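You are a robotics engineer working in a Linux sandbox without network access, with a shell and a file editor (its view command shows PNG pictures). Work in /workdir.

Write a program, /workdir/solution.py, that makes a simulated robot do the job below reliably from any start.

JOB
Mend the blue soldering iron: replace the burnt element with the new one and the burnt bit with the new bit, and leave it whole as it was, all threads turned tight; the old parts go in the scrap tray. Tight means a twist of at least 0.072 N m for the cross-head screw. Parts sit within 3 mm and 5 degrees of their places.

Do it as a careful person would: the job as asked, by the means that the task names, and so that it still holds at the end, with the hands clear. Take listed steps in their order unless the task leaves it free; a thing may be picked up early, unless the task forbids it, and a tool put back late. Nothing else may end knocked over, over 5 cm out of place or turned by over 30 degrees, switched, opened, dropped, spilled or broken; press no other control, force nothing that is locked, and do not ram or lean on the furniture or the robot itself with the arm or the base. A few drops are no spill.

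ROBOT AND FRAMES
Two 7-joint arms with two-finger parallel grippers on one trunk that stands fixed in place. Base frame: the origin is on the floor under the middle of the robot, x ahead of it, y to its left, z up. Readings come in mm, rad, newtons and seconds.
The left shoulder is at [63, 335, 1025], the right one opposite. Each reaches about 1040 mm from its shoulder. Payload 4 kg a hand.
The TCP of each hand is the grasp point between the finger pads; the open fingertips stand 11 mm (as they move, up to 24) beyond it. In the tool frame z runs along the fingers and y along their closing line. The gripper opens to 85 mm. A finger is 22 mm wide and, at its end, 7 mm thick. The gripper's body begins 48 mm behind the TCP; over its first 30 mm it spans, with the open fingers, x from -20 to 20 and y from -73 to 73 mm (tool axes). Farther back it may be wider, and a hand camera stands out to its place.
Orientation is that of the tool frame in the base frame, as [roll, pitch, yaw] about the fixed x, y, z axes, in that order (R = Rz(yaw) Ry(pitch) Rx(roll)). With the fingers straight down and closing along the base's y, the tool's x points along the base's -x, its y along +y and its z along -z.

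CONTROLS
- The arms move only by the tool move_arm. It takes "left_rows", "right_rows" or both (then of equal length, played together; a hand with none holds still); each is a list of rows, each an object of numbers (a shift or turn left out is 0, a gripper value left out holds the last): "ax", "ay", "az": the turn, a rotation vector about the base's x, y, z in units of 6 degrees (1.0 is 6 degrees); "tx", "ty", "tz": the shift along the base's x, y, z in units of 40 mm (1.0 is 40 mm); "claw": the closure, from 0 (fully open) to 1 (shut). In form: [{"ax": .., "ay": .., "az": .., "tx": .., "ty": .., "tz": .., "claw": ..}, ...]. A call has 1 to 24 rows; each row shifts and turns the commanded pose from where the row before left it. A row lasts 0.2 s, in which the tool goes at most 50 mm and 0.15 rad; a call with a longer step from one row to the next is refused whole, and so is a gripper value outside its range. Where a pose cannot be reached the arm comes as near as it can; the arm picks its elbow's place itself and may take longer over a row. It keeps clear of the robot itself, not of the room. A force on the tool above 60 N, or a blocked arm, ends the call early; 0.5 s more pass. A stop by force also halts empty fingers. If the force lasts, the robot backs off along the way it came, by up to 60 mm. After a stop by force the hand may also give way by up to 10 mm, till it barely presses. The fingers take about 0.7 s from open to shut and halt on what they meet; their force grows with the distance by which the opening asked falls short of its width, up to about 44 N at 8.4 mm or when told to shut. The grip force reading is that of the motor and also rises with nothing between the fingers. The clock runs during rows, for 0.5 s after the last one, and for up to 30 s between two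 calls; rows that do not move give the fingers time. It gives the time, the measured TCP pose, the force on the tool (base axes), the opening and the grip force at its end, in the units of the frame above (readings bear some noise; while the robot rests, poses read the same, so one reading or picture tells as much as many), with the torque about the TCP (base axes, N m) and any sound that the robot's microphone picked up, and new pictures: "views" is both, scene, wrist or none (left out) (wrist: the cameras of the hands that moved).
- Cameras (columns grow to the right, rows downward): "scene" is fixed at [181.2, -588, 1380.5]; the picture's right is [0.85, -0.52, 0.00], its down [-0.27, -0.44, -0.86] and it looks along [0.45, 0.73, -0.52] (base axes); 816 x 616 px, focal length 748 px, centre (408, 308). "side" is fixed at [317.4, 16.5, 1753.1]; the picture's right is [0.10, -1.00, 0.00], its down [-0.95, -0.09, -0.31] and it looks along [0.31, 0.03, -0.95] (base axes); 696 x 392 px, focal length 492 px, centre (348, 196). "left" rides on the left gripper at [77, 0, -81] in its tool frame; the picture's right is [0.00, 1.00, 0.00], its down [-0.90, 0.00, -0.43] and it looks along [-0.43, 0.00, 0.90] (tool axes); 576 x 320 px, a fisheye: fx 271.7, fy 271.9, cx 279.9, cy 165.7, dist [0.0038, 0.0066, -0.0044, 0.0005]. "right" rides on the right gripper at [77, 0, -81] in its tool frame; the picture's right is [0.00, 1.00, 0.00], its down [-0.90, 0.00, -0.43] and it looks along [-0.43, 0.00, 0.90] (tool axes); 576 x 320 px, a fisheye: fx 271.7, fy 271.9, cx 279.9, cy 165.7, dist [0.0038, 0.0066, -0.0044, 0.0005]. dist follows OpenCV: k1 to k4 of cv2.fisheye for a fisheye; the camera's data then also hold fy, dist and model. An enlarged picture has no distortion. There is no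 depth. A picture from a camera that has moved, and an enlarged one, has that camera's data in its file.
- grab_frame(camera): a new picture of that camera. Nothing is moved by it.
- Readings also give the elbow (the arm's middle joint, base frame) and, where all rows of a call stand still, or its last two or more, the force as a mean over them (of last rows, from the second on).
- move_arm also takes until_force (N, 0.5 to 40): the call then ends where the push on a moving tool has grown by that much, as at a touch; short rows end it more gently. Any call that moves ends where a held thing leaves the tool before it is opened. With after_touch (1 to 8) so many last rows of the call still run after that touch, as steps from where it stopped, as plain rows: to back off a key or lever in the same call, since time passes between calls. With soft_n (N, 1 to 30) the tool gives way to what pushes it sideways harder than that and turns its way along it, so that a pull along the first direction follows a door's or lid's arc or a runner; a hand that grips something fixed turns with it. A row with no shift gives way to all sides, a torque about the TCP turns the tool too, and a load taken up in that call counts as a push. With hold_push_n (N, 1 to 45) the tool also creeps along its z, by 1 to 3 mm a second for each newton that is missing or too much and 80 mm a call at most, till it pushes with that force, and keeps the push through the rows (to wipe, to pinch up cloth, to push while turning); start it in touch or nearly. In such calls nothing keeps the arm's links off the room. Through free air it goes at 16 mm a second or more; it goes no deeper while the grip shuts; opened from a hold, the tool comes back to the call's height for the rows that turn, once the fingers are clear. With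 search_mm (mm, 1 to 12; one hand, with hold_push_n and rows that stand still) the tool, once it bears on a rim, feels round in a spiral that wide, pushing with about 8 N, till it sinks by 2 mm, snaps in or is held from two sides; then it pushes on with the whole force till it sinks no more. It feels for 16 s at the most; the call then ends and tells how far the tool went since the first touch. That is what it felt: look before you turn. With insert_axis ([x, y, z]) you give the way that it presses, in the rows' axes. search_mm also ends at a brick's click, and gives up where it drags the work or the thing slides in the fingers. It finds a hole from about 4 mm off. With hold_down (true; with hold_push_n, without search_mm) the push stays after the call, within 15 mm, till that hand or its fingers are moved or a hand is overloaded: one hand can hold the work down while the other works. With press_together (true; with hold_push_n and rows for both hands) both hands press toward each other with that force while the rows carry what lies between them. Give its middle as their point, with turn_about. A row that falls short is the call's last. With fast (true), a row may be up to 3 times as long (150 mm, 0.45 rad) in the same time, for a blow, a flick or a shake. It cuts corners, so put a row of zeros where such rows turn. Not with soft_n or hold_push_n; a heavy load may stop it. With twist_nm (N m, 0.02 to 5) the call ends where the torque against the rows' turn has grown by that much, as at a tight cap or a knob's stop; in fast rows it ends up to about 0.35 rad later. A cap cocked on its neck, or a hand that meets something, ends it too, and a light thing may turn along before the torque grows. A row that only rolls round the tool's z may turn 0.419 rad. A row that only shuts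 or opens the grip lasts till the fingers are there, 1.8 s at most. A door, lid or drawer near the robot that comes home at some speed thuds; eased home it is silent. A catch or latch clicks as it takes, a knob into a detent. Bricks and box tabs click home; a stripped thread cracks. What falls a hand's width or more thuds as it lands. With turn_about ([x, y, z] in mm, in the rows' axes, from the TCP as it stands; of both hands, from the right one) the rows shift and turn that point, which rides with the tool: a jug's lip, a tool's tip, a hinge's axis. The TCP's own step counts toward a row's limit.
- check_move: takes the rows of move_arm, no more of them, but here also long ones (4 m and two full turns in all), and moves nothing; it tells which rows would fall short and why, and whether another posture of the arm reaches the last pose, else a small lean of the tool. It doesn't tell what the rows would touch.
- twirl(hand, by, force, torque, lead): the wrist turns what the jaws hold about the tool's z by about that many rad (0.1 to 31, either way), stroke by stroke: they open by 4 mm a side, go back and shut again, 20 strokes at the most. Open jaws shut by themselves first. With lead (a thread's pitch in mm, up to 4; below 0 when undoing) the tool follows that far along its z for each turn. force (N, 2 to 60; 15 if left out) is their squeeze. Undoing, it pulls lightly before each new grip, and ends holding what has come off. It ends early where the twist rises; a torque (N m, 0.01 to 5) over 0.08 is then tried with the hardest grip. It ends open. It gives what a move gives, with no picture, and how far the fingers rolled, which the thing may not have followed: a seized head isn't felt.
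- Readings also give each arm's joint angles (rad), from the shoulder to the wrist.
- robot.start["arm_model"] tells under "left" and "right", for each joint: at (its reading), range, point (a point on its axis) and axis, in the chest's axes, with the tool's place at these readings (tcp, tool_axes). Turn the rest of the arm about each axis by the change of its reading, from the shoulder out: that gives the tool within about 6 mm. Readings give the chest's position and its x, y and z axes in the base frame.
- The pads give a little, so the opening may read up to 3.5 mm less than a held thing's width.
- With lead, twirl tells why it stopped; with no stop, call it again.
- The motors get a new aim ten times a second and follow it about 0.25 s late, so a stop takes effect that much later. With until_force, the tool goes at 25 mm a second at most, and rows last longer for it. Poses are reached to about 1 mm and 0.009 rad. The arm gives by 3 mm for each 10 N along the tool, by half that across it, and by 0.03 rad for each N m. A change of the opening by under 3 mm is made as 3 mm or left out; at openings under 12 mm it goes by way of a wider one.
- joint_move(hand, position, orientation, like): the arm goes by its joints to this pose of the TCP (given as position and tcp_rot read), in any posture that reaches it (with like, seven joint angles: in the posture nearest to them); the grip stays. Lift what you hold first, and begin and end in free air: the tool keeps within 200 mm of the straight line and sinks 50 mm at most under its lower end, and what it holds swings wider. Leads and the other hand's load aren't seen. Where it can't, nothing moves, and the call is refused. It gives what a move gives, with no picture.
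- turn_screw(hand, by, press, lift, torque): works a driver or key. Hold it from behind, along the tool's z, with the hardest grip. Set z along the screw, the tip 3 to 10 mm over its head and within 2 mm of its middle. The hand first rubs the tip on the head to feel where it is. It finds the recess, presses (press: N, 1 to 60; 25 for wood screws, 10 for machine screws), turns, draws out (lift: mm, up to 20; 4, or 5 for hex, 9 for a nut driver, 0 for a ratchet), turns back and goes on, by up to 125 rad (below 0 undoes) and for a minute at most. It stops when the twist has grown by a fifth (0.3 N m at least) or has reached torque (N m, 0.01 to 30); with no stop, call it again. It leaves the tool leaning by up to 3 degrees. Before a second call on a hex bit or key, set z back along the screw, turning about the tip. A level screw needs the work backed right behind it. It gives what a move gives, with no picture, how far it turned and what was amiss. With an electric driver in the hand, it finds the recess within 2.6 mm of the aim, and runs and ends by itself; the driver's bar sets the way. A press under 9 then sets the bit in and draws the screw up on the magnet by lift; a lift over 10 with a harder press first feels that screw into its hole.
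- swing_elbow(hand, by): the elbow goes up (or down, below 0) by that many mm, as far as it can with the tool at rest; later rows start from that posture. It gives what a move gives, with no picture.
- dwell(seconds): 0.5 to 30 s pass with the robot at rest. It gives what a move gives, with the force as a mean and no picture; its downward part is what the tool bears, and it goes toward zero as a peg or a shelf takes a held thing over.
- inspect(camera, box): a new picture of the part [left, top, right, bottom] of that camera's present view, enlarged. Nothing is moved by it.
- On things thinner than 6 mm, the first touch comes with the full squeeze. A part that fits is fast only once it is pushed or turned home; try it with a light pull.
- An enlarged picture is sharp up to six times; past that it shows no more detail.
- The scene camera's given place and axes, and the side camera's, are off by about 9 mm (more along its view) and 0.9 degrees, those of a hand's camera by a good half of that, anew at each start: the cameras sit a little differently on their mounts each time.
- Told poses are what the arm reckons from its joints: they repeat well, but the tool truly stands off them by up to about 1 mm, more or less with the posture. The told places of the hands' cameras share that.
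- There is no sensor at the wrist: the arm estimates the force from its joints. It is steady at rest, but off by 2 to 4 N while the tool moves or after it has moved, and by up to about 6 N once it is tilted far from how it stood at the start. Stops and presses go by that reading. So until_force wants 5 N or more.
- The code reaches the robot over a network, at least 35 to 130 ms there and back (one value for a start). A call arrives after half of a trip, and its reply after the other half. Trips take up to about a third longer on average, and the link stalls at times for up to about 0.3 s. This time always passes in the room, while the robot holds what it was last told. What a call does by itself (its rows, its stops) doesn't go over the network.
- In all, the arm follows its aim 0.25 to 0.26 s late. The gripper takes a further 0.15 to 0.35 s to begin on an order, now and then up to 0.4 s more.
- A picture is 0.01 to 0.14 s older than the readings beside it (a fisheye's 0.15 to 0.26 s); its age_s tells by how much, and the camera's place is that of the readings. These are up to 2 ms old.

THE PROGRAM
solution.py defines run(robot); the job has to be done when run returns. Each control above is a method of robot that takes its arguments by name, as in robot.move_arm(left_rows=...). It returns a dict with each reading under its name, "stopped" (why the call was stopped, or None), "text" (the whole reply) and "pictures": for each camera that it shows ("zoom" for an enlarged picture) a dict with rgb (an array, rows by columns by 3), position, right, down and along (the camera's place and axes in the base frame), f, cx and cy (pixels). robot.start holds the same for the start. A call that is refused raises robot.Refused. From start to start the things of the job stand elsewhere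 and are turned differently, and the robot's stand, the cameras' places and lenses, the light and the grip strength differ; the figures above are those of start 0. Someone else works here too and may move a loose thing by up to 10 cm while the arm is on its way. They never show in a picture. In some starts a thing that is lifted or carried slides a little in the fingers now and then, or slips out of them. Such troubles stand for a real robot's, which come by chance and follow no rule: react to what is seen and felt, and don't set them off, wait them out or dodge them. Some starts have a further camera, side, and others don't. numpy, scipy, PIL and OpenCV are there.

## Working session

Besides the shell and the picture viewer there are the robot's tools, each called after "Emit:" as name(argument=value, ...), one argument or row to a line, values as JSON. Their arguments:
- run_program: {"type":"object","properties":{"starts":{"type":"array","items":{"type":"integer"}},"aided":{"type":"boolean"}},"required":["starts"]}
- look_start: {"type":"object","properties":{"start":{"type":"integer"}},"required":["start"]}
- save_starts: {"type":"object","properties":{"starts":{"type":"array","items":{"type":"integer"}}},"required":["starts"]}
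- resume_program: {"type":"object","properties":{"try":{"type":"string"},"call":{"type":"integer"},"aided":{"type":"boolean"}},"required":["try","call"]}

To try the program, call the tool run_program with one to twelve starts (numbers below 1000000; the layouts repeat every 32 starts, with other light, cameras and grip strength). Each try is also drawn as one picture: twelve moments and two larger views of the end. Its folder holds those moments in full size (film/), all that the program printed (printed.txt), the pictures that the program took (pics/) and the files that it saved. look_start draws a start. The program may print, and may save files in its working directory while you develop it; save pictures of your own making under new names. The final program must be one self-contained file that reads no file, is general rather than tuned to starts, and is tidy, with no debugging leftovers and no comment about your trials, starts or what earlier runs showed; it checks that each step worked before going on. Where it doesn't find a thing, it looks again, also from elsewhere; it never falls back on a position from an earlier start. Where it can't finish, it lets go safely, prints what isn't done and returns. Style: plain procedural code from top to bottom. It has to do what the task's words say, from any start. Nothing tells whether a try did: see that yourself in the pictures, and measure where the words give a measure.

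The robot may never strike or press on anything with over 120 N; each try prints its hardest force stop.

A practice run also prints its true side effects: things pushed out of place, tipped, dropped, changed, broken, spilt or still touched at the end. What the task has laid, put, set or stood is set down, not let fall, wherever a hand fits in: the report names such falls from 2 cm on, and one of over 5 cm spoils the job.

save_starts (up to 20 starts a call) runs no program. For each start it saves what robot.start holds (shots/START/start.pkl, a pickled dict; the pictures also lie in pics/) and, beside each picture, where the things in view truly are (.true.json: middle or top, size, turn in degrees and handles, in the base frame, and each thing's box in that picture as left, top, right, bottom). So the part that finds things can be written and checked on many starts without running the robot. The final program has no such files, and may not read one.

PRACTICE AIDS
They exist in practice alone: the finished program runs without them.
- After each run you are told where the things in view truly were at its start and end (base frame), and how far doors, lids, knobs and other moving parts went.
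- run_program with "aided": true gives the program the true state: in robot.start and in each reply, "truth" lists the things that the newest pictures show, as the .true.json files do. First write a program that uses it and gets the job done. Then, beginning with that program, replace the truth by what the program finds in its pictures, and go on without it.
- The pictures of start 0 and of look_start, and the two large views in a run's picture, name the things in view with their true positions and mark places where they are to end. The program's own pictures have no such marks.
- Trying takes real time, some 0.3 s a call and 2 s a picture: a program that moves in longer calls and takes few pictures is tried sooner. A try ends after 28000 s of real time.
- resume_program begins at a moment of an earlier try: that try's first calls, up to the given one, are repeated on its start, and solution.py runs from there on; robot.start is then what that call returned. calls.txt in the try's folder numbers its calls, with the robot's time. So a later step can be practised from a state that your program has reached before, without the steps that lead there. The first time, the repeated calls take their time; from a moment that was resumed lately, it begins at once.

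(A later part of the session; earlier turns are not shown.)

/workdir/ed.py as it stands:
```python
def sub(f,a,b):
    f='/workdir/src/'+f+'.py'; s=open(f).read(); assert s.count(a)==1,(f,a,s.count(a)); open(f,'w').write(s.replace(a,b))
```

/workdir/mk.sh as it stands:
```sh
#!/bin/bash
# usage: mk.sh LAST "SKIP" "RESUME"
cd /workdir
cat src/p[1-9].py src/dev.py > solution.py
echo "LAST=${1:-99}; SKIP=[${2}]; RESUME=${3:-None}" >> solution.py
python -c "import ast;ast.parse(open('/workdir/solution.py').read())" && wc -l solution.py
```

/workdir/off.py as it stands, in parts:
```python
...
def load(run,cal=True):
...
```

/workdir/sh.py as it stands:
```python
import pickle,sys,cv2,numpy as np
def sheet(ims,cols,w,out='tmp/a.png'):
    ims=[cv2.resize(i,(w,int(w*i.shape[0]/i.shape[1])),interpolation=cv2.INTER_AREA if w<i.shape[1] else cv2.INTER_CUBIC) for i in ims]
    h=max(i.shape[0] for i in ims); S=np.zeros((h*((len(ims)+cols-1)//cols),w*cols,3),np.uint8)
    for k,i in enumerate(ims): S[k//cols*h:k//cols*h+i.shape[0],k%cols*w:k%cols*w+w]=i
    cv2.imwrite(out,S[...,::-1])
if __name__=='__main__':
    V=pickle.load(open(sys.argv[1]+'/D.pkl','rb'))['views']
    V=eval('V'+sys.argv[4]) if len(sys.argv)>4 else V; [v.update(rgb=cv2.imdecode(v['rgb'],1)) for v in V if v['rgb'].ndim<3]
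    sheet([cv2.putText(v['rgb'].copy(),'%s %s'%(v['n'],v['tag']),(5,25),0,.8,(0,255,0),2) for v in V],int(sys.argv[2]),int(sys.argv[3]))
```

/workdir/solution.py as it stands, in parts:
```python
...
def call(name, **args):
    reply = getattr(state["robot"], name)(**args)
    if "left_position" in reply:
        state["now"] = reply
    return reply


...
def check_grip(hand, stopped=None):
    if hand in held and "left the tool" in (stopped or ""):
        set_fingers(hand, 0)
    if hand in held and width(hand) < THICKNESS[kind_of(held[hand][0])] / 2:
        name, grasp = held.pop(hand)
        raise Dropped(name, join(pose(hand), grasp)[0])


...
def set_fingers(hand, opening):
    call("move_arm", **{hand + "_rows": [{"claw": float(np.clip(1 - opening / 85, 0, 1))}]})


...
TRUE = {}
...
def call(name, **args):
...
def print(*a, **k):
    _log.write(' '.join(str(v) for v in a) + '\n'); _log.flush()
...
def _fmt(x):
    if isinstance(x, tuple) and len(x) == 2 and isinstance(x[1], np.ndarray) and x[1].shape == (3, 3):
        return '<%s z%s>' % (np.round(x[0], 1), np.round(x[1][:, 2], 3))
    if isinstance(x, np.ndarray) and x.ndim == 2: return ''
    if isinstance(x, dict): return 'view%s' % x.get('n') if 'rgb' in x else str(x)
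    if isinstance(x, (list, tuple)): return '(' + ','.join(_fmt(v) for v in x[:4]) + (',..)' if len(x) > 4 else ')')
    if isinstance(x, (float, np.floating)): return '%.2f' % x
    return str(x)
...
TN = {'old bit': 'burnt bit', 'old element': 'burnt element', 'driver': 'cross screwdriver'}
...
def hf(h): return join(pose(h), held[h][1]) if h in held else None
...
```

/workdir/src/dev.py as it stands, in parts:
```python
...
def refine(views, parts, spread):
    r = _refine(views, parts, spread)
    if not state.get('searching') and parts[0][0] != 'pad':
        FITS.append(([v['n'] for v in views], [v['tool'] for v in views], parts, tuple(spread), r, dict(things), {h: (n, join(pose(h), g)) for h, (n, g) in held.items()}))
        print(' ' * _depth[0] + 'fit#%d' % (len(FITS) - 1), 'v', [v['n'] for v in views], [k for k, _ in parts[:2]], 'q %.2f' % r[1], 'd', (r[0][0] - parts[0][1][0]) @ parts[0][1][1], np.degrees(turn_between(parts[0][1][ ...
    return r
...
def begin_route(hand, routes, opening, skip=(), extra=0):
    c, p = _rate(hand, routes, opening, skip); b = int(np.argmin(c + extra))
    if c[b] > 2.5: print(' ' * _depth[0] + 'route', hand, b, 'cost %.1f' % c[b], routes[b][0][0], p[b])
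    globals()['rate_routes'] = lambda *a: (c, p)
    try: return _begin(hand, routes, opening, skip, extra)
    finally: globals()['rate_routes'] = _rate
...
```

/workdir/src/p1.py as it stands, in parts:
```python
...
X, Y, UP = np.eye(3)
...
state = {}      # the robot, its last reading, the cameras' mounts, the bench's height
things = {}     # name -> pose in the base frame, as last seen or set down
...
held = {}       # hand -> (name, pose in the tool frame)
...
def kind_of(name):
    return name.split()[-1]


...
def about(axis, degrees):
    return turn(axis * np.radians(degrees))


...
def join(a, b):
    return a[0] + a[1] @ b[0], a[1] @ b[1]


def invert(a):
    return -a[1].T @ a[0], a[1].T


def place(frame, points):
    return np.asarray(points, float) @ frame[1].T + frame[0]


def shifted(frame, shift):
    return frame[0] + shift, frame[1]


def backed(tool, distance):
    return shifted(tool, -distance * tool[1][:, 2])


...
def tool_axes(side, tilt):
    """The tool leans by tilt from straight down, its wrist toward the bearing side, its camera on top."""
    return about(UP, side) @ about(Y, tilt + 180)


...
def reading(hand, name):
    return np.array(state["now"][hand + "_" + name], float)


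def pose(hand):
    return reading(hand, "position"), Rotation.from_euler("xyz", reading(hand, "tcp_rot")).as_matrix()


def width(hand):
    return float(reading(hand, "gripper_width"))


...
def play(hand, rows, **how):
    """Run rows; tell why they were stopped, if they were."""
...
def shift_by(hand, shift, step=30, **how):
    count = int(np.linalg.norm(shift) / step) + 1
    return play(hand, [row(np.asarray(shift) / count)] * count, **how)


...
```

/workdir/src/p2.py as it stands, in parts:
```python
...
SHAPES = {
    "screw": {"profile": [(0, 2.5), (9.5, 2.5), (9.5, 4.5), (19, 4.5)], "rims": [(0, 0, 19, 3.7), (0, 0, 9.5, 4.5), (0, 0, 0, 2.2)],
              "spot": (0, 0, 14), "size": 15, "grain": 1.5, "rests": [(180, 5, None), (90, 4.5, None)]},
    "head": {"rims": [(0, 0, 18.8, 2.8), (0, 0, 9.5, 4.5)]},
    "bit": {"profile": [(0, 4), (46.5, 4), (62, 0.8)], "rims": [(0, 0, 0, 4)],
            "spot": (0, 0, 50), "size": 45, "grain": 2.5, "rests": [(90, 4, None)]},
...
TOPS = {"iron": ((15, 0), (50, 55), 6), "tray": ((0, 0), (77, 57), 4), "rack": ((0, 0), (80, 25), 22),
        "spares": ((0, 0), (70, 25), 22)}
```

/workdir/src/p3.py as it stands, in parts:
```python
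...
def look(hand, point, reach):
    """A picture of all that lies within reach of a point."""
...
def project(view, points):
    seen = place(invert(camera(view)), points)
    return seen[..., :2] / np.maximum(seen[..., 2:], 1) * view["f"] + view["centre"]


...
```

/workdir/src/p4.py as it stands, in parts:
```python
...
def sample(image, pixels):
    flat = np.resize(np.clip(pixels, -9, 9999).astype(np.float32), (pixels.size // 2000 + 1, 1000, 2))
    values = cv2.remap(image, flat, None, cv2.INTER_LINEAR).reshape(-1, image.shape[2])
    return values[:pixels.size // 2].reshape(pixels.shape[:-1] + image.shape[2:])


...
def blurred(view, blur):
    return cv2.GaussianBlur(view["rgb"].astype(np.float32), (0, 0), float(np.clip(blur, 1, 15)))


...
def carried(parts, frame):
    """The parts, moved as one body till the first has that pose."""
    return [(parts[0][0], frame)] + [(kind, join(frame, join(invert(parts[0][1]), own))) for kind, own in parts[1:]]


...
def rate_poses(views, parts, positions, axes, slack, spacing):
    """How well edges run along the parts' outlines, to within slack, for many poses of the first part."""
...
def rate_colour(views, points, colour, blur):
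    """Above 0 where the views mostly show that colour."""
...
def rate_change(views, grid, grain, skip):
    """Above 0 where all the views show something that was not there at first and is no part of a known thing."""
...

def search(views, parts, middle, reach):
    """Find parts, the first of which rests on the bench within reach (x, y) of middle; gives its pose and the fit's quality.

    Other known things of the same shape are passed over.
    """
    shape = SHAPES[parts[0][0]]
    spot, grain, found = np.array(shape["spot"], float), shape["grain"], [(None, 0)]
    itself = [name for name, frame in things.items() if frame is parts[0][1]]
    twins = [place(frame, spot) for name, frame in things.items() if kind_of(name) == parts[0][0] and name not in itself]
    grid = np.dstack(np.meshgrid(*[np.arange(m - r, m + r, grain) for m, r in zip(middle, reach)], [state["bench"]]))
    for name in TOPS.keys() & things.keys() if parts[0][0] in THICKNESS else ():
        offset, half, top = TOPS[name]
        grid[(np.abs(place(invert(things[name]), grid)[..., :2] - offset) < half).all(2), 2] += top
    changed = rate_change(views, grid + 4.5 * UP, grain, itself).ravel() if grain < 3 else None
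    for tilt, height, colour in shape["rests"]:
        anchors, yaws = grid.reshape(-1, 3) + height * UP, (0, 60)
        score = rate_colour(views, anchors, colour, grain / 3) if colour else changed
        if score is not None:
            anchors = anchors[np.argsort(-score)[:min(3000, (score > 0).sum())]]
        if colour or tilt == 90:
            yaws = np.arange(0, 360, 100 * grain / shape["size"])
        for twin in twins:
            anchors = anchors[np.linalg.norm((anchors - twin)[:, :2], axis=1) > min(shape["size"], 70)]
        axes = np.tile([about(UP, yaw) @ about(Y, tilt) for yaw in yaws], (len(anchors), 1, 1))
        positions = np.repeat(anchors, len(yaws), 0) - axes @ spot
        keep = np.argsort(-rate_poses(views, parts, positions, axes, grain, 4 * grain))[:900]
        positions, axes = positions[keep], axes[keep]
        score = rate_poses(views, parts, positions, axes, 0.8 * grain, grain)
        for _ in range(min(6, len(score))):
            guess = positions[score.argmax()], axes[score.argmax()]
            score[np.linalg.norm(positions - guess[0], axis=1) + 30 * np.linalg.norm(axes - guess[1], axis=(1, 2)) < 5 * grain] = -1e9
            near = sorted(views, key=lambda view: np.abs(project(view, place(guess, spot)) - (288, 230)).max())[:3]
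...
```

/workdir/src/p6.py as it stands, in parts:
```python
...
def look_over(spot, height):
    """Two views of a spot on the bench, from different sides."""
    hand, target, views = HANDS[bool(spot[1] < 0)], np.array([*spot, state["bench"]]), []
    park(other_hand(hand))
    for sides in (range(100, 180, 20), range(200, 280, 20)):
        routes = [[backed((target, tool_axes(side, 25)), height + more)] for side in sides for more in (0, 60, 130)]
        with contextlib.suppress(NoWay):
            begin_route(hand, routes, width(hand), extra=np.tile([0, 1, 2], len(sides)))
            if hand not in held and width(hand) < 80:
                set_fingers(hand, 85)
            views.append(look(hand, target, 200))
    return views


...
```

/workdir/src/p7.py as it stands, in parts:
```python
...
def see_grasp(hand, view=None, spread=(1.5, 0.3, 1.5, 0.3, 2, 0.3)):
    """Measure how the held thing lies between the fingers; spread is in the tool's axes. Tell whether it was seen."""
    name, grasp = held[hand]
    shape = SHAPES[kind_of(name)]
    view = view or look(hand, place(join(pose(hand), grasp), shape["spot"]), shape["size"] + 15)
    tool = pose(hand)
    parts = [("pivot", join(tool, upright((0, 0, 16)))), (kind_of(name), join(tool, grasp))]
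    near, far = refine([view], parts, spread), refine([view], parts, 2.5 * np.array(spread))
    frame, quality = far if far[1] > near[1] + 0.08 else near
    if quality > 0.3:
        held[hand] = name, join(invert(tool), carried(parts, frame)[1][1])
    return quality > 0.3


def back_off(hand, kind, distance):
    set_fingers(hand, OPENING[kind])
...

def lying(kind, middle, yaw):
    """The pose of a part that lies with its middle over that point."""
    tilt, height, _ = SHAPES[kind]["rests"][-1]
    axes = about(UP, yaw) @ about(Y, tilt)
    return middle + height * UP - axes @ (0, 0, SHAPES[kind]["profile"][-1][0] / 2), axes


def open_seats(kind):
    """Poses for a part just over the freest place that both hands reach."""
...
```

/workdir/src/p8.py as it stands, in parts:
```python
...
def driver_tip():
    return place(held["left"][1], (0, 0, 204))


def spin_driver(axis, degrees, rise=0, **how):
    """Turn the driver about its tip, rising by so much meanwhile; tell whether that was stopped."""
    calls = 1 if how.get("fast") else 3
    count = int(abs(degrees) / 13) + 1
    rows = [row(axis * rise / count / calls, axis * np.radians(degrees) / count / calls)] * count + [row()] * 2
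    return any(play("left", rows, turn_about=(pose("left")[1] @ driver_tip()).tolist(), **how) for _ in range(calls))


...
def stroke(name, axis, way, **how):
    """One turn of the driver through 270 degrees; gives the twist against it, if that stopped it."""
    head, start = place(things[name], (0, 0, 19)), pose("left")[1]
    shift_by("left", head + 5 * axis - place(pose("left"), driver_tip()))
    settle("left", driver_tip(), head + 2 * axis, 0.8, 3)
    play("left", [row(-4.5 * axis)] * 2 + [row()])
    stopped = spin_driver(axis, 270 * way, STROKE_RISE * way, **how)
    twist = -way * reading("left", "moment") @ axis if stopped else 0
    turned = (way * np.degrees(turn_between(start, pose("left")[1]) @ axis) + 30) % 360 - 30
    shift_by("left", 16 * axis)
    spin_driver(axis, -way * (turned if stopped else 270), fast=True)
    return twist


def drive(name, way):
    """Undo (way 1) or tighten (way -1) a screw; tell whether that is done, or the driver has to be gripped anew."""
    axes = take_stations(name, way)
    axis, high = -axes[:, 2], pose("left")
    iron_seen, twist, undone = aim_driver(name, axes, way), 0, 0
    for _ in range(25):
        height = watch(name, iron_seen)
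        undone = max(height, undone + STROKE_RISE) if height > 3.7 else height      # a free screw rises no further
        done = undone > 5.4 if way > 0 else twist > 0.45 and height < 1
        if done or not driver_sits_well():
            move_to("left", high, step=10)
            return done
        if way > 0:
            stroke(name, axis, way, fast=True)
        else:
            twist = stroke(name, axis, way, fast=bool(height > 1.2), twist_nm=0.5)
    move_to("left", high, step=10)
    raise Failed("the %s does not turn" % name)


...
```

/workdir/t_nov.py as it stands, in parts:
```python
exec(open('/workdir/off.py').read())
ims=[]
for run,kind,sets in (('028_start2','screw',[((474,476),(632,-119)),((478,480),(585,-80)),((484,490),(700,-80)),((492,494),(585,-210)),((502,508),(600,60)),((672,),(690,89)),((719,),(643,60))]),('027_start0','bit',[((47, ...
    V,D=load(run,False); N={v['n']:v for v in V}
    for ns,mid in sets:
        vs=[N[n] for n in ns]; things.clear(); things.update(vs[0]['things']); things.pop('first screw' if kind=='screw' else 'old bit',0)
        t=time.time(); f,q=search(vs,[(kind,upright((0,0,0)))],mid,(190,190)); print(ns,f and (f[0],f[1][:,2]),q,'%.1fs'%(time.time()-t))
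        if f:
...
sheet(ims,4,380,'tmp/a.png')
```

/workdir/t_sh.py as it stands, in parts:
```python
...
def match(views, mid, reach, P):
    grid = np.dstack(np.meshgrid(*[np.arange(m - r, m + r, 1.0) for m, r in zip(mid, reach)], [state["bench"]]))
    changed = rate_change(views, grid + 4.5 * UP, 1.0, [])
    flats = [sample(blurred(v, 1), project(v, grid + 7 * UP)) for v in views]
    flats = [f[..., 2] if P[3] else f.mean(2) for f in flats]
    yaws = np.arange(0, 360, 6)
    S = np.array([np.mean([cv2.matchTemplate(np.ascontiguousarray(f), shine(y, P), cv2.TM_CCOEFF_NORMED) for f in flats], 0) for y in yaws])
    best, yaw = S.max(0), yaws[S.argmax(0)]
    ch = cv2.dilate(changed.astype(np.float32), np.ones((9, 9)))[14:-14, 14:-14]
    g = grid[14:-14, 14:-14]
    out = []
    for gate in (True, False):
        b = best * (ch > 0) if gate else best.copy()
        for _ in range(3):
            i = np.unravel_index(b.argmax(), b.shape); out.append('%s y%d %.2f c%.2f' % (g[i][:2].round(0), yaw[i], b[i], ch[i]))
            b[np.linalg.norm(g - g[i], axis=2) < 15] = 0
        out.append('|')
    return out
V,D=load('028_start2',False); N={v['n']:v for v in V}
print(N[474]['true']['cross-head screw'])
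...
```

```bash
cd /workdir && cat ed.py && python - <<'EOF'
from ed import sub
sub('p2','''"spot": (0, 0, 14), "size": 15, "grain": 1.5, "rests": [(180, 5, None), (90, 4.5, None)]},''',
 '''"spot": (0, 0, 14), "size": 15, "grain": 1, "rests": [(180, 5, None), (90, 4.5, None)]},''')
sub('p4','''def search(views, parts, middle, reach):''','''def screw_shading(yaw):
    """A lying screw from above, a pixel to the mm: bright along its top, dark at its flanks."""
    along, across, _ = (np.dstack(np.meshgrid(*[np.arange(-14, 15.0)] * 2, [0])) @ about(UP, yaw)).transpose(2, 0, 1)
    radius, brightness = np.where(along > 0, 4.5, 2.5), np.where(along > 0, 1, 0.7)
    body = (np.abs(along) < 9.5) & (np.abs(across) < radius)
    ridge = (np.abs(np.abs(along) - 5.05) < 4.05) & (np.abs(across) < 0.6 * radius)
    return cv2.GaussianBlur((brightness * ridge - 0.33 * body).astype(np.float32), (0, 0), 0.7)


def match_shading(views, grid, changed):
    """The likeliest pose of a lying screw on a grid, and its quality. Its edges won't do, as it mirrors the bench."""
    trust = np.clip(cv2.dilate(changed.astype(np.float32), np.ones((9, 9))) / 0.2, 0, 1)[14:-14, 14:-14]
    found = []
    for view in views:
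        blue = sample(blurred(view, 1), project(view, grid + 7 * UP))[..., 2].copy()
        for yaw in range(0, 360, 6):
            score = cv2.matchTemplate(blue, screw_shading(yaw), cv2.TM_CCOEFF_NORMED) * trust * (blue[14:-14, 14:-14] > 0)
            found.append((lying("screw", grid[14:-14, 14:-14].reshape(-1, 3)[score.argmax()], yaw), score.max()))
    return max(found, key=lambda each: each[1])


def lying(kind, middle, yaw):
    """The pose of a part that lies with its middle over that point."""
    tilt, height, _ = SHAPES[kind]["rests"][-1]
    axes = about(UP, yaw) @ about(Y, tilt)
    return middle + height * UP - axes @ (0, 0, SHAPES[kind]["profile"][-1][0] / 2), axes


def search(views, parts, middle, reach):''')
sub('p7','''def lying(kind, middle, yaw):
    """The pose of a part that lies with its middle over that point."""
    tilt, height, _ = SHAPES[kind]["rests"][-1]
    axes = about(UP, yaw) @ about(Y, tilt)
    return middle + height * UP - axes @ (0, 0, SHAPES[kind]["profile"][-1][0] / 2), axes


''','')
sub('p4','''    changed = rate_change(views, grid + 4.5 * UP, grain, itself).ravel() if grain < 3 else None
    for tilt, height, colour in shape["rests"]:
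        anchors, yaws = grid.reshape(-1, 3) + height * UP, (0, 60)
        score = rate_colour(views, anchors, colour, grain / 3) if colour else changed
        if score is not None:
            anchors = anchors[np.argsort(-score)[:min(3000, (score > 0).sum())]]
        if colour or tilt == 90:
            yaws = np.arange(0, 360, 100 * grain / shape["size"])
        for twin in twins:
            anchors = anchors[np.linalg.norm((anchors - twin)[:, :2], axis=1) > min(shape["size"], 70)]
''','''    likely = rate_change(views, grid + 4.5 * UP, grain, itself) if grain < 3 else np.ones(grid.shape[:2])
    for twin in twins:
        likely[np.linalg.norm((grid - twin)[..., :2], axis=2) < min(shape["size"], 70)] = 0
    for tilt, height, colour in shape["rests"]:
        if parts[0][0] == "screw" and tilt == 90:
            found.append(match_shading(views, grid, likely))
            continue
        anchors, score = grid[likely > 0] + height * UP, likely[likely > 0]
        if colour:
            score = rate_colour(views, anchors, colour, grain / 3)
        if colour or grain < 3:
            anchors = anchors[np.argsort(-score)[:min(3000, (score > 0).sum())]]
        yaws = np.arange(0, 360, 100 * grain / shape["size"]) if colour or tilt == 90 else (0, 60)
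''')
sub('p6','''    for sides in (range(100, 180, 20), range(200, 280, 20)):
        routes = [[backed((target, tool_axes(side, 25)), height + more)] for side in sides for more in (0, 60, 130)]
        with contextlib.suppress(NoWay):
            begin_route(hand, routes, width(hand), extra=np.tile([0, 1, 2], len(sides)))
''','''    for tilt in (25, 55):
        sides = range(100, 280, 20)
        routes = [[backed((target, tool_axes(side, tilt)), height + more)] for side in sides for more in (0, 60, 130)]
        with contextlib.suppress(NoWay):
            begin_route(hand, routes, width(hand), extra=np.tile([0, 1, 2], len(sides)))
''')
sub('p6','"""Two views of a spot on the bench, from different sides."""','"""Two views of a spot on the bench, from above and aslant."""')
sub('p7','''    if quality > 0.3:
        held[hand] = name, join(invert(tool), carried(parts, frame)[1][1])
''','''    if quality > 0.3:
        frame = carried(parts, frame)[1][1]
        if kind_of(name) == "element":
            frame = refine([view], [("element", frame)], (0, 0, 0, 0, 0, 6))[0]
        held[hand] = name, join(invert(tool), frame)
''')
sub('p8','''"""Turn the driver about its tip, rising by so much meanwhile; tell whether that was stopped."""''','''"""Turn the driver about its tip, rising by so much meanwhile; tell why that was stopped, if it was."""''')
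sub('p8','''    return any(play("left", rows, turn_about=(pose("left")[1] @ driver_tip()).tolist(), **how) for _ in range(calls))
''','''    for _ in range(calls):
        stopped = play("left", rows, turn_about=(pose("left")[1] @ driver_tip()).tolist(), **how)
        if stopped:
            return stopped
    return ""
''')
sub('p8','''    for _ in range(3):
        view = look("right", place(things[name], (0, 0, 32)), 48)
        view["tool"] = shifted(view["tool"], things["iron"][0] - iron_seen)
        expected = np.r_[seat[0][:2], things[name][0][2]], seat[1]
        frame, quality = refine([view], [("screw", expected)], (0.6, 0.6, 1, 1.5, 1.5, 0))
''','''    feet = seat[0] + np.outer(np.arange(-1.5, 6.5, 0.1), UP)
    for _ in range(3):
        view = look("right", place(things[name], (0, 0, 32)), 48)
        view["tool"] = shifted(view["tool"], things["iron"][0] - iron_seen)
        score = rate_poses([view], [("head", seat)], feet, np.tile(seat[1], (len(feet), 1, 1)), 0.3, 0.7)
        frame, quality = refine([view], [("screw", (feet[score.argmax()], seat[1]))], (0.6, 0.6, 0.1, 1.5, 1.5, 0))
''')
sub('p8','''    """One turn of the driver through 270 degrees; gives the twist against it, if that stopped it."""''','''    """One turn of the driver through 270 degrees; tell whether the twist against it stopped it."""''')
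sub('p8','''    twist = -way * reading("left", "moment") @ axis if stopped else 0
''','''    if not stopped and abs(driver_tip()[0]) > 1.2:       # set the driver straight in the fingers, with the screw as the pivot
        shift_by("left", np.clip(0.7 * driver_tip()[0], -3, 3) * pose("left")[1][:, 0])
''')
sub('p8','''    return twist

''','''    return "torque" in stopped

''')
sub('p8','''iron_seen, twist, undone = aim_driver''','''iron_seen, stops, undone = aim_driver''')
sub('p8','''twist > 0.45 and height < 1
''','''stops > 1 and height < 1.8
''')
sub('p8','''            twist = stroke(name, axis, way, fast=bool(height > 1.2), twist_nm=0.5)
''','''            stops = stops + 1 if stroke(name, axis, way, fast=not stops, twist_nm=0.5) else 0
''')
EOF
python t_nov.py
```

```text
def sub(f,a,b):
    f='/workdir/src/'+f+'.py'; s=open(f).read(); assert s.count(a)==1,(f,a,s.count(a)); open(f,'w').write(s.replace(a,b))
(474, 476) (array([ 474.04, -105.94,  744.32]), array([-0.95,  0.31,  0.  ])) 0.8322799 3.3s
(478, 480) (array([ 474.04, -105.94,  744.32]), array([-0.95,  0.31,  0.  ])) 0.86742663 3.7s
(484, 490) (array([704.29,  92.98, 744.32]), array([-0.98, -0.21,  0.  ])) 0.48509622 3.5s
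(492, 494) (array([ 474.04, -105.94,  744.32]), array([-0.95,  0.31,  0.  ])) 0.64681697 3.9s
(502, 508) (array([ 475.29, -104.98,  744.32]), array([-0.98,  0.21,  0.  ])) 0.8138904 3.1s
(672,) (array([595.64,  55.94, 750.32]), array([0.67, 0.74, 0.  ])) 0.55881083 2.7s
(719,) (array([ 476.45, -104.99,  744.32]), array([-0.99,  0.1 ,  0.  ])) 0.47145516 2.8s
(47,) (array([549.61,  65.82, 744.76]), array([0., 1., 0.])) 0.84033614 0.9s
```

```bash
cd /workdir && cat > t_ch.py <<'EOF'
exec(open('/workdir/off.py').read())
V,D=load('028_start2',False); N={v['n']:v for v in V}
ims=[]
for ns,mid in [((672,),(650,60)),((484,490),(650,60)),((502,508),(540,0))]:
    vs=[N[n] for n in ns]; things.clear(); things.update(vs[0]['things']); things.pop('first screw',0)
    grid = np.dstack(np.meshgrid(*[np.arange(m - 120, m + 120, 1.0) for m in mid], [state["bench"]]))
    for name in TOPS.keys() & things.keys():
        offset, half, top = TOPS[name]
        grid[(np.abs(place(invert(things[name]), grid)[..., :2] - offset) < half).all(2), 2] += top
    ch=rate_change(vs,grid+4.5*UP,1,[])
    for v in vs[:1]+state['first views'][0:3:2]: ims.append(sample(v['rgb'].astype(np.float32),project(v,grid+7*UP)).astype(np.uint8))
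    ims.append(cv2.cvtColor(np.clip((ch+.15)*400,0,255).astype(np.uint8),cv2.COLOR_GRAY2RGB))
sheet(ims,4,360,'tmp/a.png')
EOF
python t_ch.py
```

```text
(no output)
```

View /workdir/tmp/a.png

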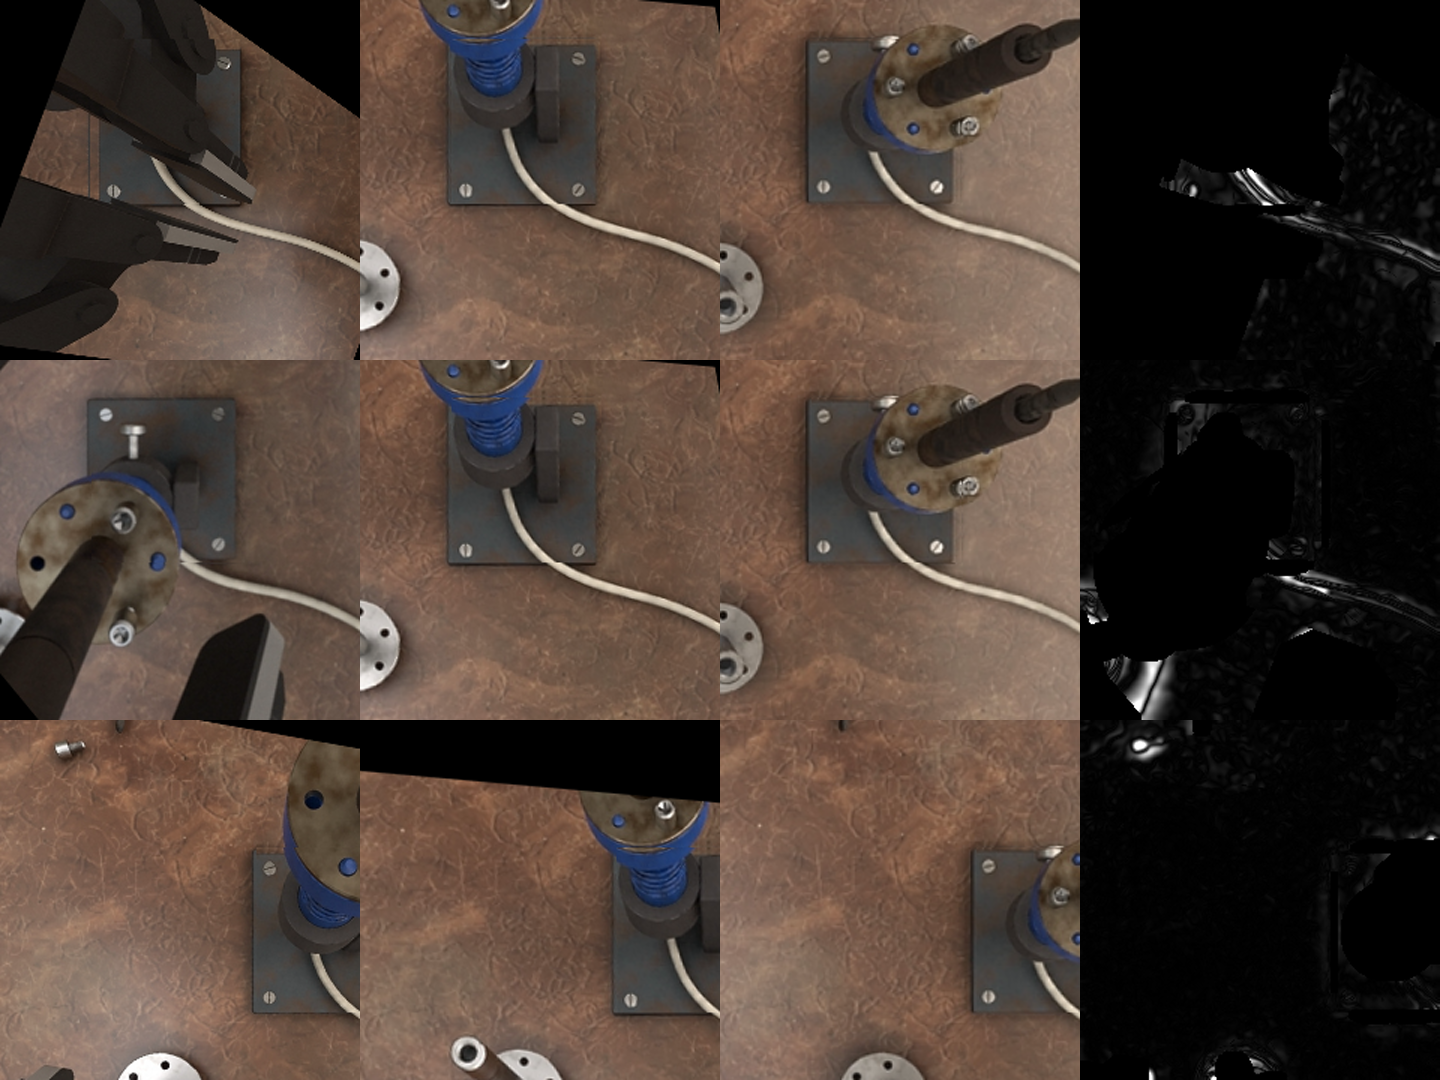

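```bash
cd /workdir && python - <<'EOF'
from ed import sub
sub('p4','likely = rate_change(views, grid + 4.5 * UP, grain, itself)','likely = rate_change(views, grid + 2.5 * UP, grain, itself)')
sub('p4','yaw), score.max()))','yaw), score.max() - 0.08))')
sub('dev','''_dump = dump
def dump():''','''import os
DROPS = {}
def force_drop(hand, when):
    key = (int(state['tag']), when)
    plan = DROPS.get(os.getcwd().split('start')[-1], [])
    if hand in held and key in plan:
        plan.remove(key)
        print('FORCED DROP', key, held[hand][0], hf(hand)[0])
        set_fingers(hand, 50); call('dwell', seconds=1); check_grip(hand, 'left the tool')
_gl = grip_and_lift
def grip_and_lift(hand, *a):
    r = _gl(hand, *a)
    if r: force_drop(hand, 'lift')
    return r
_sg = see_grasp
def see_grasp(hand, *a, **k):
    force_drop(hand, 'route')
    return _sg(hand, *a, **k)
_hunt = hunt
def hunt(name, p):
    try: _hunt(name, p)
    finally: print('HUNTED', name, _fmt(things.get(name)), [(t['centre'], t['tilt'], t['yaw']) for t in TRUE.get('cross-head screw' if 'screw' in name else TN.get(name, name), [])])
_dump = dump
def dump():''')
EOF
python t_nov.py; grep -n "getcwd\|cwd" -r runs/028_start0/printed.txt | head -3; ls /workdir/runs/028_start0/../ | tail -3
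cat > drops.py <<'EOF'
print('cwd', os.getcwd())
EOF
sed -i 's#^echo "LAST#cat drops.py >> solution.py; echo "LAST#' mk.sh; cat mk.sh
```

```text
(474, 476) (array([ 474.04, -105.94,  744.32]), array([-0.95,  0.31,  0.  ])) 0.75227994 3.5s
(478, 480) (array([ 474.04, -105.94,  744.32]), array([-0.95,  0.31,  0.  ])) 0.78742665 3.2s
(484, 490) (array([704.29,  92.98, 744.32]), array([-0.98, -0.21,  0.  ])) 0.40509623 3.7s
(492, 494) (array([ 474.04, -105.94,  744.32]), array([-0.95,  0.31,  0.  ])) 0.566817 3.6s
(502, 508) (array([ 475.29, -104.98,  744.32]), array([-0.98,  0.21,  0.  ])) 0.7338904 4.0s
(672,) (array([760.77, 113.25, 744.32]), array([0.87, 0.5 , 0.  ])) 0.41381198 2.4s
(719,) (array([ 476.45, -104.99,  744.32]), array([-0.99,  0.1 ,  0.  ])) 0.39145517 2.4s
(47,) (array([549.61,  65.82, 744.76]), array([0., 1., 0.])) 0.84033614 0.7s
028_start1
028_start2
028_start5
#!/bin/bash
# usage: mk.sh LAST "SKIP" "RESUME"
cd /workdir
cat src/p[1-9].py src/dev.py > solution.py
cat drops.py >> solution.py; echo "LAST=${1:-99}; SKIP=[${2}]; RESUME=${3:-None}" >> solution.py
python -c "import ast;ast.parse(open('/workdir/solution.py').read())" && wc -l solution.py
```

```bash
cd /workdir && cat > mkdrops.py <<'EOF'
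import sys,pickle
def write(plans):
    out={}
    for st,plan in plans.items():
        s=pickle.load(open(f'/workdir/shots/{st}/start.pkl','rb'))
        out[str([round(v) for v in s['left_position']])]=plan
    open('/workdir/drops.py','w').write('DROPS.update(%r)\n'%out); print(out)
EOF
python - <<'EOF'
from ed import sub
sub('dev',"plan = DROPS.get(os.getcwd().split('start')[-1], [])","plan = DROPS.get(str([round(v) for v in state['robot'].start['left_position']]), [])")
sub('dev',"import os\n","")
from mkdrops import write
write({17:[(3,'lift'),(3,'route'),(4,'route'),(6,'lift'),(8,'route'),(9,'lift'),(12,'route')],27:[(3,'route'),(4,'lift'),(5,'lift'),(7,'route'),(8,'route'),(10,'route'),(12,'lift'),(12,'route')]})
EOF
python - <<'EOF'
import pickle
for st in (0,6,17,27): print(pickle.load(open(f'/workdir/shots/{st}/start.pkl','rb'))['left_position'])
EOF
./mk.sh 99
```

```text
{'[432, 159, 1123]': [(3, 'lift'), (3, 'route'), (4, 'route'), (6, 'lift'), (8, 'route'), (9, 'lift'), (12, 'route')], '[298, 230, 1243]': [(3, 'route'), (4, 'lift'), (5, 'lift'), (7, 'route'), (8, 'route'), (10, 'route'), (12, 'lift'), (12, 'route')]}
[327.8, 184.2, 1197.8]
[424.0, 177.9, 1123.5]
[431.7, 158.7, 1123.1]
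[298.0, 229.5, 1243.1]
1665 solution.py
```

Emit:
run_program(
  starts=[0,6,17,27],
  aided=true,
)

```text
start 0: the program ran to its end; ended at 2667 s after 1551 calls; force stops 0; side effects: none; picture: runs/029_start0/film.png
truly, at the start (base frame, mm): new element middle [552.0, 212.0, 789.0], turned 19.0 degrees; new bit middle [655.0, 275.0, 777.0], turned -89.0 degrees; cross-head screw middle [636.0, 101.0, 882.0], turned -90.0 degrees; cross-head screw middle [603.0, 120.0, 882.0], turned -90.0 degrees; burnt element middle [625.0, 120.0, 918.0], turned -90.0 degrees; burnt bit middle [625.0, 120.0, 977.0], turned -90.0 degrees; iron scrap top [656.0, -192.0, 744.0], turned -108.0 degrees
truly, at the end (base frame, mm): new element middle [552.0, 212.0, 789.0], turned 19.0 degrees; new bit middle [655.0, 275.0, 777.0], turned -89.0 degrees; cross-head screw middle [636.0, 101.0, 882.0], turned -90.0 degrees; cross-head screw middle [603.0, 120.0, 882.0], turned -90.0 degrees; burnt element middle [625.0, 120.0, 918.0], turned -90.0 degrees; burnt bit middle [553.0, -58.0, 748.0], turned 108.0 degrees; iron scrap top [582.0, -103.0, 744.0], turned -72.0 degrees

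start 6: the program ran to its end; ended at 1132 s after 571 calls; force stops 0; side effects: none; picture: runs/029_start6/film.png
truly, at the start (base frame, mm): new element middle [612.0, 214.0, 789.0], turned 41.0 degrees; new bit middle [737.0, 257.0, 777.0], turned -107.0 degrees; cross-head screw middle [686.0, 139.0, 882.0], turned -90.0 degrees; cross-head screw middle [653.0, 120.0, 882.0], turned -90.0 degrees; burnt element middle [675.0, 120.0, 918.0], turned -90.0 degrees; burnt bit middle [675.0, 120.0, 977.0], turned -90.0 degrees; iron scrap top [778.0, -277.0, 744.0], turned -76.0 degrees; cross screwdriver middle [541.0, -86.0, 755.0], turned 84.0 degrees
truly, at the end (base frame, mm): new element middle [675.0, 120.0, 918.0], turned 90.0 degrees; new bit middle [737.0, 257.0, 777.0], turned -107.0 degrees; cross-head screw middle [635.0, -37.0, 761.0], turned 61.0 degrees; cross-head screw middle [640.0, -69.0, 761.0], turned -164.0 degrees; cross-head screw middle [631.0, -8.0, 761.0], turned 81.0 degrees; burnt element middle [776.0, -265.0, 764.0], turned -115.0 degrees; burnt bit middle [787.0, -306.0, 748.0], turned -77.0 degrees; iron scrap top [779.0, -275.0, 744.0], turned -76.0 degrees

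start 17: the program ran to its end; ended at 1583 s after 778 calls; force stops 0; side effects: none; picture: runs/029_start17/film.png
truly, at the start (base frame, mm): new element middle [525.0, 24.0, 789.0], turned -176.0 degrees; new bit middle [575.0, 121.0, 777.0], turned -125.0 degrees; cross-head screw middle [586.0, -49.0, 882.0], turned -90.0 degrees; cross-head screw middle [586.0, -11.0, 882.0], turned -90.0 degrees; cross-head screw middle [553.0, -30.0, 882.0], turned -90.0 degrees; burnt element middle [575.0, -30.0, 918.0], turned -90.0 degrees; burnt bit middle [575.0, -30.0, 977.0], turned -90.0 degrees; iron scrap top [679.0, -379.0, 744.0], turned -79.0 degrees; spares block middle [601.0, 157.0, 751.0], turned -125.0 degrees
truly, at the end (base frame, mm): new element middle [575.0, -30.0, 918.0], turned -150.0 degrees; new bit middle [575.0, 121.0, 777.0], turned -125.0 degrees; cross-head screw middle [682.0, -159.0, 761.0], turned 125.0 degrees; cross-head screw middle [590.0, 49.0, 744.0], turned -43.0 degrees; cross-head screw middle [531.0, -66.0, 749.0], turned 148.0 degrees; burnt element middle [694.0, -364.0, 764.0], turned 139.0 degrees; burnt bit middle [684.0, -406.0, 748.0], turned 102.0 degrees; iron scrap top [679.0, -380.0, 744.0], turned -79.0 degrees; cross screwdriver middle [498.0, -258.0, 752.0], turned 104.0 degrees

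start 27: the program ran to its end; ended at 2291 s after 1158 calls; force stops 0; side effects: none; picture: runs/029_start27/film.png
truly, at the start (base frame, mm): new element middle [500.0, 392.0, 789.0], turned -102.0 degrees; new bit middle [608.0, 345.0, 777.0], turned -118.0 degrees; cross-head screw middle [636.0, 151.0, 882.0], turned -90.0 degrees; cross-head screw middle [636.0, 189.0, 882.0], turned -90.0 degrees; cross-head screw middle [603.0, 170.0, 882.0], turned -90.0 degrees; burnt element middle [625.0, 170.0, 918.0], turned -90.0 degrees; burnt bit middle [625.0, 170.0, 977.0], turned -90.0 degrees; iron scrap top [664.0, -231.0, 744.0], turned -121.0 degrees; cross screwdriver middle [492.0, -87.0, 755.0], turned 79.0 degrees
truly, at the end (base frame, mm): new element middle [625.0, 170.0, 918.0], turned -90.0 degrees; new bit middle [608.0, 345.0, 777.0], turned -118.0 degrees; cross-head screw middle [490.0, -61.0, 744.0], turned -137.0 degrees; cross-head screw middle [712.0, 95.0, 750.0], turned -156.0 degrees; burnt element middle [653.0, -248.0, 764.0], turned -162.0 degrees; burnt bit middle [677.0, -203.0, 748.0], turned -121.0 degrees; iron scrap top [665.0, -231.0, 744.0], turned -121.0 degrees; spares block middle [629.0, 385.0, 751.0], turned -118.0 degrees
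```

```bash
cd /workdir; for s in 0 6 17 27; do echo "#### $s"; grep -n "=== \|Trouble\|GAVE\|FORCED\|HUNTED" runs/029_start$s/log.txt | cut -c1-260; done
```

```text
#### 0
1:=== step 0 finding the things call 0 t 0.0 real 0
9:=== step 1 scrapping the burnt bit call 33 t 77.4 real 150
27:=== step 2 undoing the screws call 55 t 148.0 real 212
39:HUNTED driver <[ 521.4 -231.1  759. ] z[ 0.52  0.85 -0.08]> [([577.0, -143.0, 755.0], 0, 60.0)]
250:Trouble in undoing the screws: the work with the driver could not be finished
465:Trouble in undoing the screws: the work with the driver could not be finished
680:Trouble in undoing the screws: the work with the driver could not be finished
687:GAVE UP
688:=== END call 1551 t 2666.9 real 4056
#### 6
1:=== step 0 finding the things call 0 t 0.0 real 0
9:=== step 1 scrapping the burnt bit call 34 t 74.8 real 163
28:=== step 2 undoing the screws call 61 t 157.9 real 236
282:=== step 3 taking out the first screw call 408 t 845.7 real 1074
302:=== step 4 taking out the second screw call 438 t 897.7 real 1129
322:=== step 5 taking out the third screw call 473 t 959.5 real 1201
341:=== step 6 scrapping the burnt element call 508 t 1025.3 real 1282
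360:=== step 7 fitting the new element call 531 t 1069.0 real 1343
380:=== step 8 putting in the third screw call 562 t 1125.5 real 1423
402:Trouble in putting in the third screw: the left hand finds no way to get there
424:Trouble in putting in the third screw: the left hand finds no way to get there
446:Trouble in putting in the third screw: the left hand finds no way to get there
447:GAVE UP
448:=== END call 565 t 1131.9 real 1433
#### 17
1:=== step 0 finding the things call 0 t 0.0 real 0
9:=== step 1 scrapping the burnt bit call 34 t 77.3 real 156
28:=== step 2 undoing the screws call 60 t 159.8 real 230
286:=== step 3 taking out the first screw call 416 t 881.6 real 1106
293:FORCED DROP (3, 'lift') first screw [553.39 -29.3  898.06]
305:HUNTED first screw <[ 549.  -160.9  745.2] z[ 0.1  -0.99  0.  ]> [([586.0, -49.0, 887.0], 0, -92.0), ([586.0, -11.0, 887.0], 0, 72.0), ([550.0, -175.0, 749.0], 180, -35.0)]
314:FORCED DROP (3, 'route') first screw [475.69 -68.41 852.66]
318:HUNTED first screw <[481.8 -56.1 759.2] z[ 0.  0. -1.]> [([586.0, -49.0, 887.0], 0, -92.0), ([586.0, -11.0, 887.0], 0, 72.0), ([482.0, -56.0, 749.0], 180, 138.0)]
319:=== step 4 taking out the second screw call 473 t 994.2 real 1221
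350:Trouble in taking out the second screw: the second screw does not come off
359:FORCED DROP (4, 'route') driver [450.16  29.94 959.61]
363:HUNTED driver <[436.4   1.1 756.6] z[ 0.07 -1.   -0.06]> [([438.0, -100.0, 752.0], 101, -90.0)]
430:=== step 5 taking out the third screw call 611 t 1270.5 real 1597
450:=== step 6 scrapping the burnt element call 639 t 1316.3 real 1670
457:FORCED DROP (6, 'lift') old element [573.78 -30.39 891.89]
469:=== step 7 fitting the new element call 666 t 1373.1 real 1754
489:=== step 8 putting in the third screw call 696 t 1426.1 real 1827
501:FORCED DROP (8, 'route') third screw [610.01  62.92 895.99]
505:HUNTED third screw <[599.5  54.7 745.2] z[-0.81 -0.59  0.  ]> [([682.0, -159.0, 761.0], 0, 125.0), ([590.0, 48.0, 744.0], 89, -54.0), ([531.0, -66.0, 749.0], 180, 148.0)]
539:Trouble in putting in the third screw: the right hand finds no way to get there
576:Trouble in putting in the third screw: the right hand finds no way to get there
614:Trouble in putting in the third screw: the right hand finds no way to get there
618:GAVE UP
619:=== END call 776 t 1583.2 real 2035
#### 27
1:=== step 0 finding the things call 0 t 0.0 real 0
9:=== step 1 scrapping the burnt bit call 33 t 74.0 real 156
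27:=== step 2 undoing the screws call 55 t 142.4 real 217
273:=== step 3 taking out the first screw call 388 t 797.0 real 1027
286:FORCED DROP (3, 'route') first screw [712.31  94.79 775.66]
290:HUNTED first screw <[603.  108.6 751.1] z[-0.1   0.99  0.  ]> [([636.0, 151.0, 887.0], 0, -93.0), ([636.0, 189.0, 887.0], 0, 157.0), ([712.0, 95.0, 750.0], 0, -156.0)]
291:=== step 4 taking out the second screw call 426 t 875.7 real 1116
298:FORCED DROP (4, 'lift') second screw [635.47 151.01 877.5 ]
304:HUNTED second screw <[728.2  87.3 745.1] z[-0.67  0.74  0.  ]> [([636.0, 150.0, 887.0], 0, -95.0), ([636.0, 189.0, 887.0], 0, 157.0), ([712.0, 95.0, 750.0], 0, -156.0)]
305:=== step 5 taking out the third screw call 451 t 921.3 real 1166
312:FORCED DROP (5, 'lift') third screw [636.04 188.61 898.86]
331:=== step 6 scrapping the burnt element call 492 t 987.8 real 1245
350:=== step 7 fitting the new element call 515 t 1030.3 real 1299
362:FORCED DROP (7, 'route') new element [624.25 274.66 918.26]
366:HUNTED new element <[623.5 276.8 741.2] z[-0.  0.  1.]> [([623.0, 276.0, 790.0], 0, -94.0)]
385:=== step 8 putting in the third screw call 571 t 1126.9 real 1430
397:FORCED DROP (8, 'route') third screw [651.25 259.94 908.18]
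401:HUNTED third screw <[647.4 252.5 745.1] z[-0.1  -0.99  0.  ]> [([667.0, -246.0, 748.0], 89, 85.0), ([646.0, 243.0, 744.0], 89, 178.0), ([712.0, 95.0, 750.0], 0, -156.0)]
443:HUNTED third screw <[525.8  -4.  745.1] z[-0.31 -0.95  0.  ]> [([667.0, -246.0, 748.0], 89, 85.0), ([491.0, -62.0, 744.0], 89, -135.0), ([712.0, 95.0, 750.0], 0, -156.0)]
477:Trouble in putting in the third screw: the third screw could not be taken
494:HUNTED third screw <[660.  134.4 751.1] z[ 0.67 -0.74  0.  ]> [([667.0, -246.0, 748.0], 89, 85.0), ([490.0, -61.0, 744.0], 89, -137.0), ([712.0, 95.0, 750.0], 0, -156.0)]
507:HUNTED third screw <[600.  229.4 751.1] z[ 0.1  -0.99  0.  ]> [([667.0, -246.0, 748.0], 89, 85.0), ([490.0, -61.0, 744.0], 89, -137.0), ([712.0, 95.0, 750.0], 0, -156.0)]
522:HUNTED third screw <[600.  228.4 751.1] z[ 0.1  -0.99  0.  ]> [([667.0, -246.0, 748.0], 89, 85.0), ([490.0, -61.0, 744.0], 89, -137.0), ([712.0, 95.0, 750.0], 0, -156.0)]
537:HUNTED third screw <[601.  229.4 751.1] z[ 0.1  -0.99  0.  ]> [([667.0, -246.0, 748.0], 89, 85.0), ([490.0, -61.0, 744.0], 89, -137.0), ([712.0, 95.0, 750.0], 0, -156.0)]
552:HUNTED third screw <[601.  229.4 751.1] z[ 0.1  -0.99  0.  ]> [([667.0, -246.0, 748.0], 89, 85.0), ([490.0, -61.0, 744.0], 89, -137.0), ([712.0, 95.0, 750.0], 0, -156.0)]
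567:HUNTED third screw <[711.   74.6 745.1] z[0.1  0.99 0.  ]> [([667.0, -246.0, 748.0], 89, 85.0), ([490.0, -61.0, 744.0], 89, -137.0), ([712.0, 95.0, 750.0], 0, -156.0)]
581:HUNTED third screw <[600.  229.4 751.1] z[ 0.1  -0.99  0.  ]> [([667.0, -246.0, 748.0], 89, 85.0), ([490.0, -61.0, 744.0], 89, -137.0), ([712.0, 95.0, 750.0], 0, -156.0)]
596:Trouble in putting in the third screw: the third screw could not be taken
611:HUNTED third screw <[600.  228.4 751.1] z[ 0.1  -0.99  0.  ]> [([667.0, -246.0, 748.0], 89, 85.0), ([490.0, -61.0, 744.0], 89, -137.0), ([712.0, 95.0, 750.0], 0, -156.0)]
626:HUNTED third screw <[603.  229.4 751.1] z[-0.1  -0.99  0.  ]> [([667.0, -246.0, 748.0], 89, 85.0), ([490.0, -61.0, 744.0], 89, -137.0), ([712.0, 95.0, 750.0], 0, -156.0)]
642:HUNTED third screw <[589.8 224.8 751.1] z[ 0.87 -0.5   0.  ]> [([667.0, -246.0, 748.0], 89, 85.0), ([490.0, -61.0, 744.0], 89, -137.0), ([712.0, 95.0, 750.0], 0, -156.0)]
657:HUNTED third screw <[603.  229.4 751.1] z[-0.1  -0.99  0.  ]> [([667.0, -246.0, 748.0], 89, 85.0), ([490.0, -61.0, 744.0], 89, -137.0), ([712.0, 95.0, 750.0], 0, -156.0)]
672:HUNTED third screw <[603.  229.4 751.1] z[-0.1  -0.99  0.  ]> [([667.0, -246.0, 748.0], 89, 85.0), ([490.0, -61.0, 744.0], 89, -137.0), ([712.0, 95.0, 750.0], 0, -156.0)]
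687:HUNTED third screw <[601.  229.4 751.1] z[ 0.1  -0.99  0.  ]> [([667.0, -246.0, 748.0], 89, 85.0), ([490.0, -61.0, 744.0], 89, -137.0), ([712.0, 95.0, 750.0], 0, -156.0)]
702:HUNTED third screw <[603.  228.4 751.1] z[-0.1  -0.99  0.  ]> [([667.0, -246.0, 748.0], 89, 85.0), ([490.0, -61.0, 744.0], 89, -137.0), ([712.0, 95.0, 750.0], 0, -156.0)]
717:HUNTED third screw <[714.   74.6 745.1] z[-0.1   0.99  0.  ]> [([667.0, -246.0, 748.0], 89, 85.0), ([490.0, -61.0, 744.0], 89, -137.0), ([712.0, 95.0, 750.0], 0, -156.0)]
732:Trouble in putting in the third screw: the third screw could not be taken
733:GAVE UP
734:=== END call 1156 t 2291.4 real 2837
```

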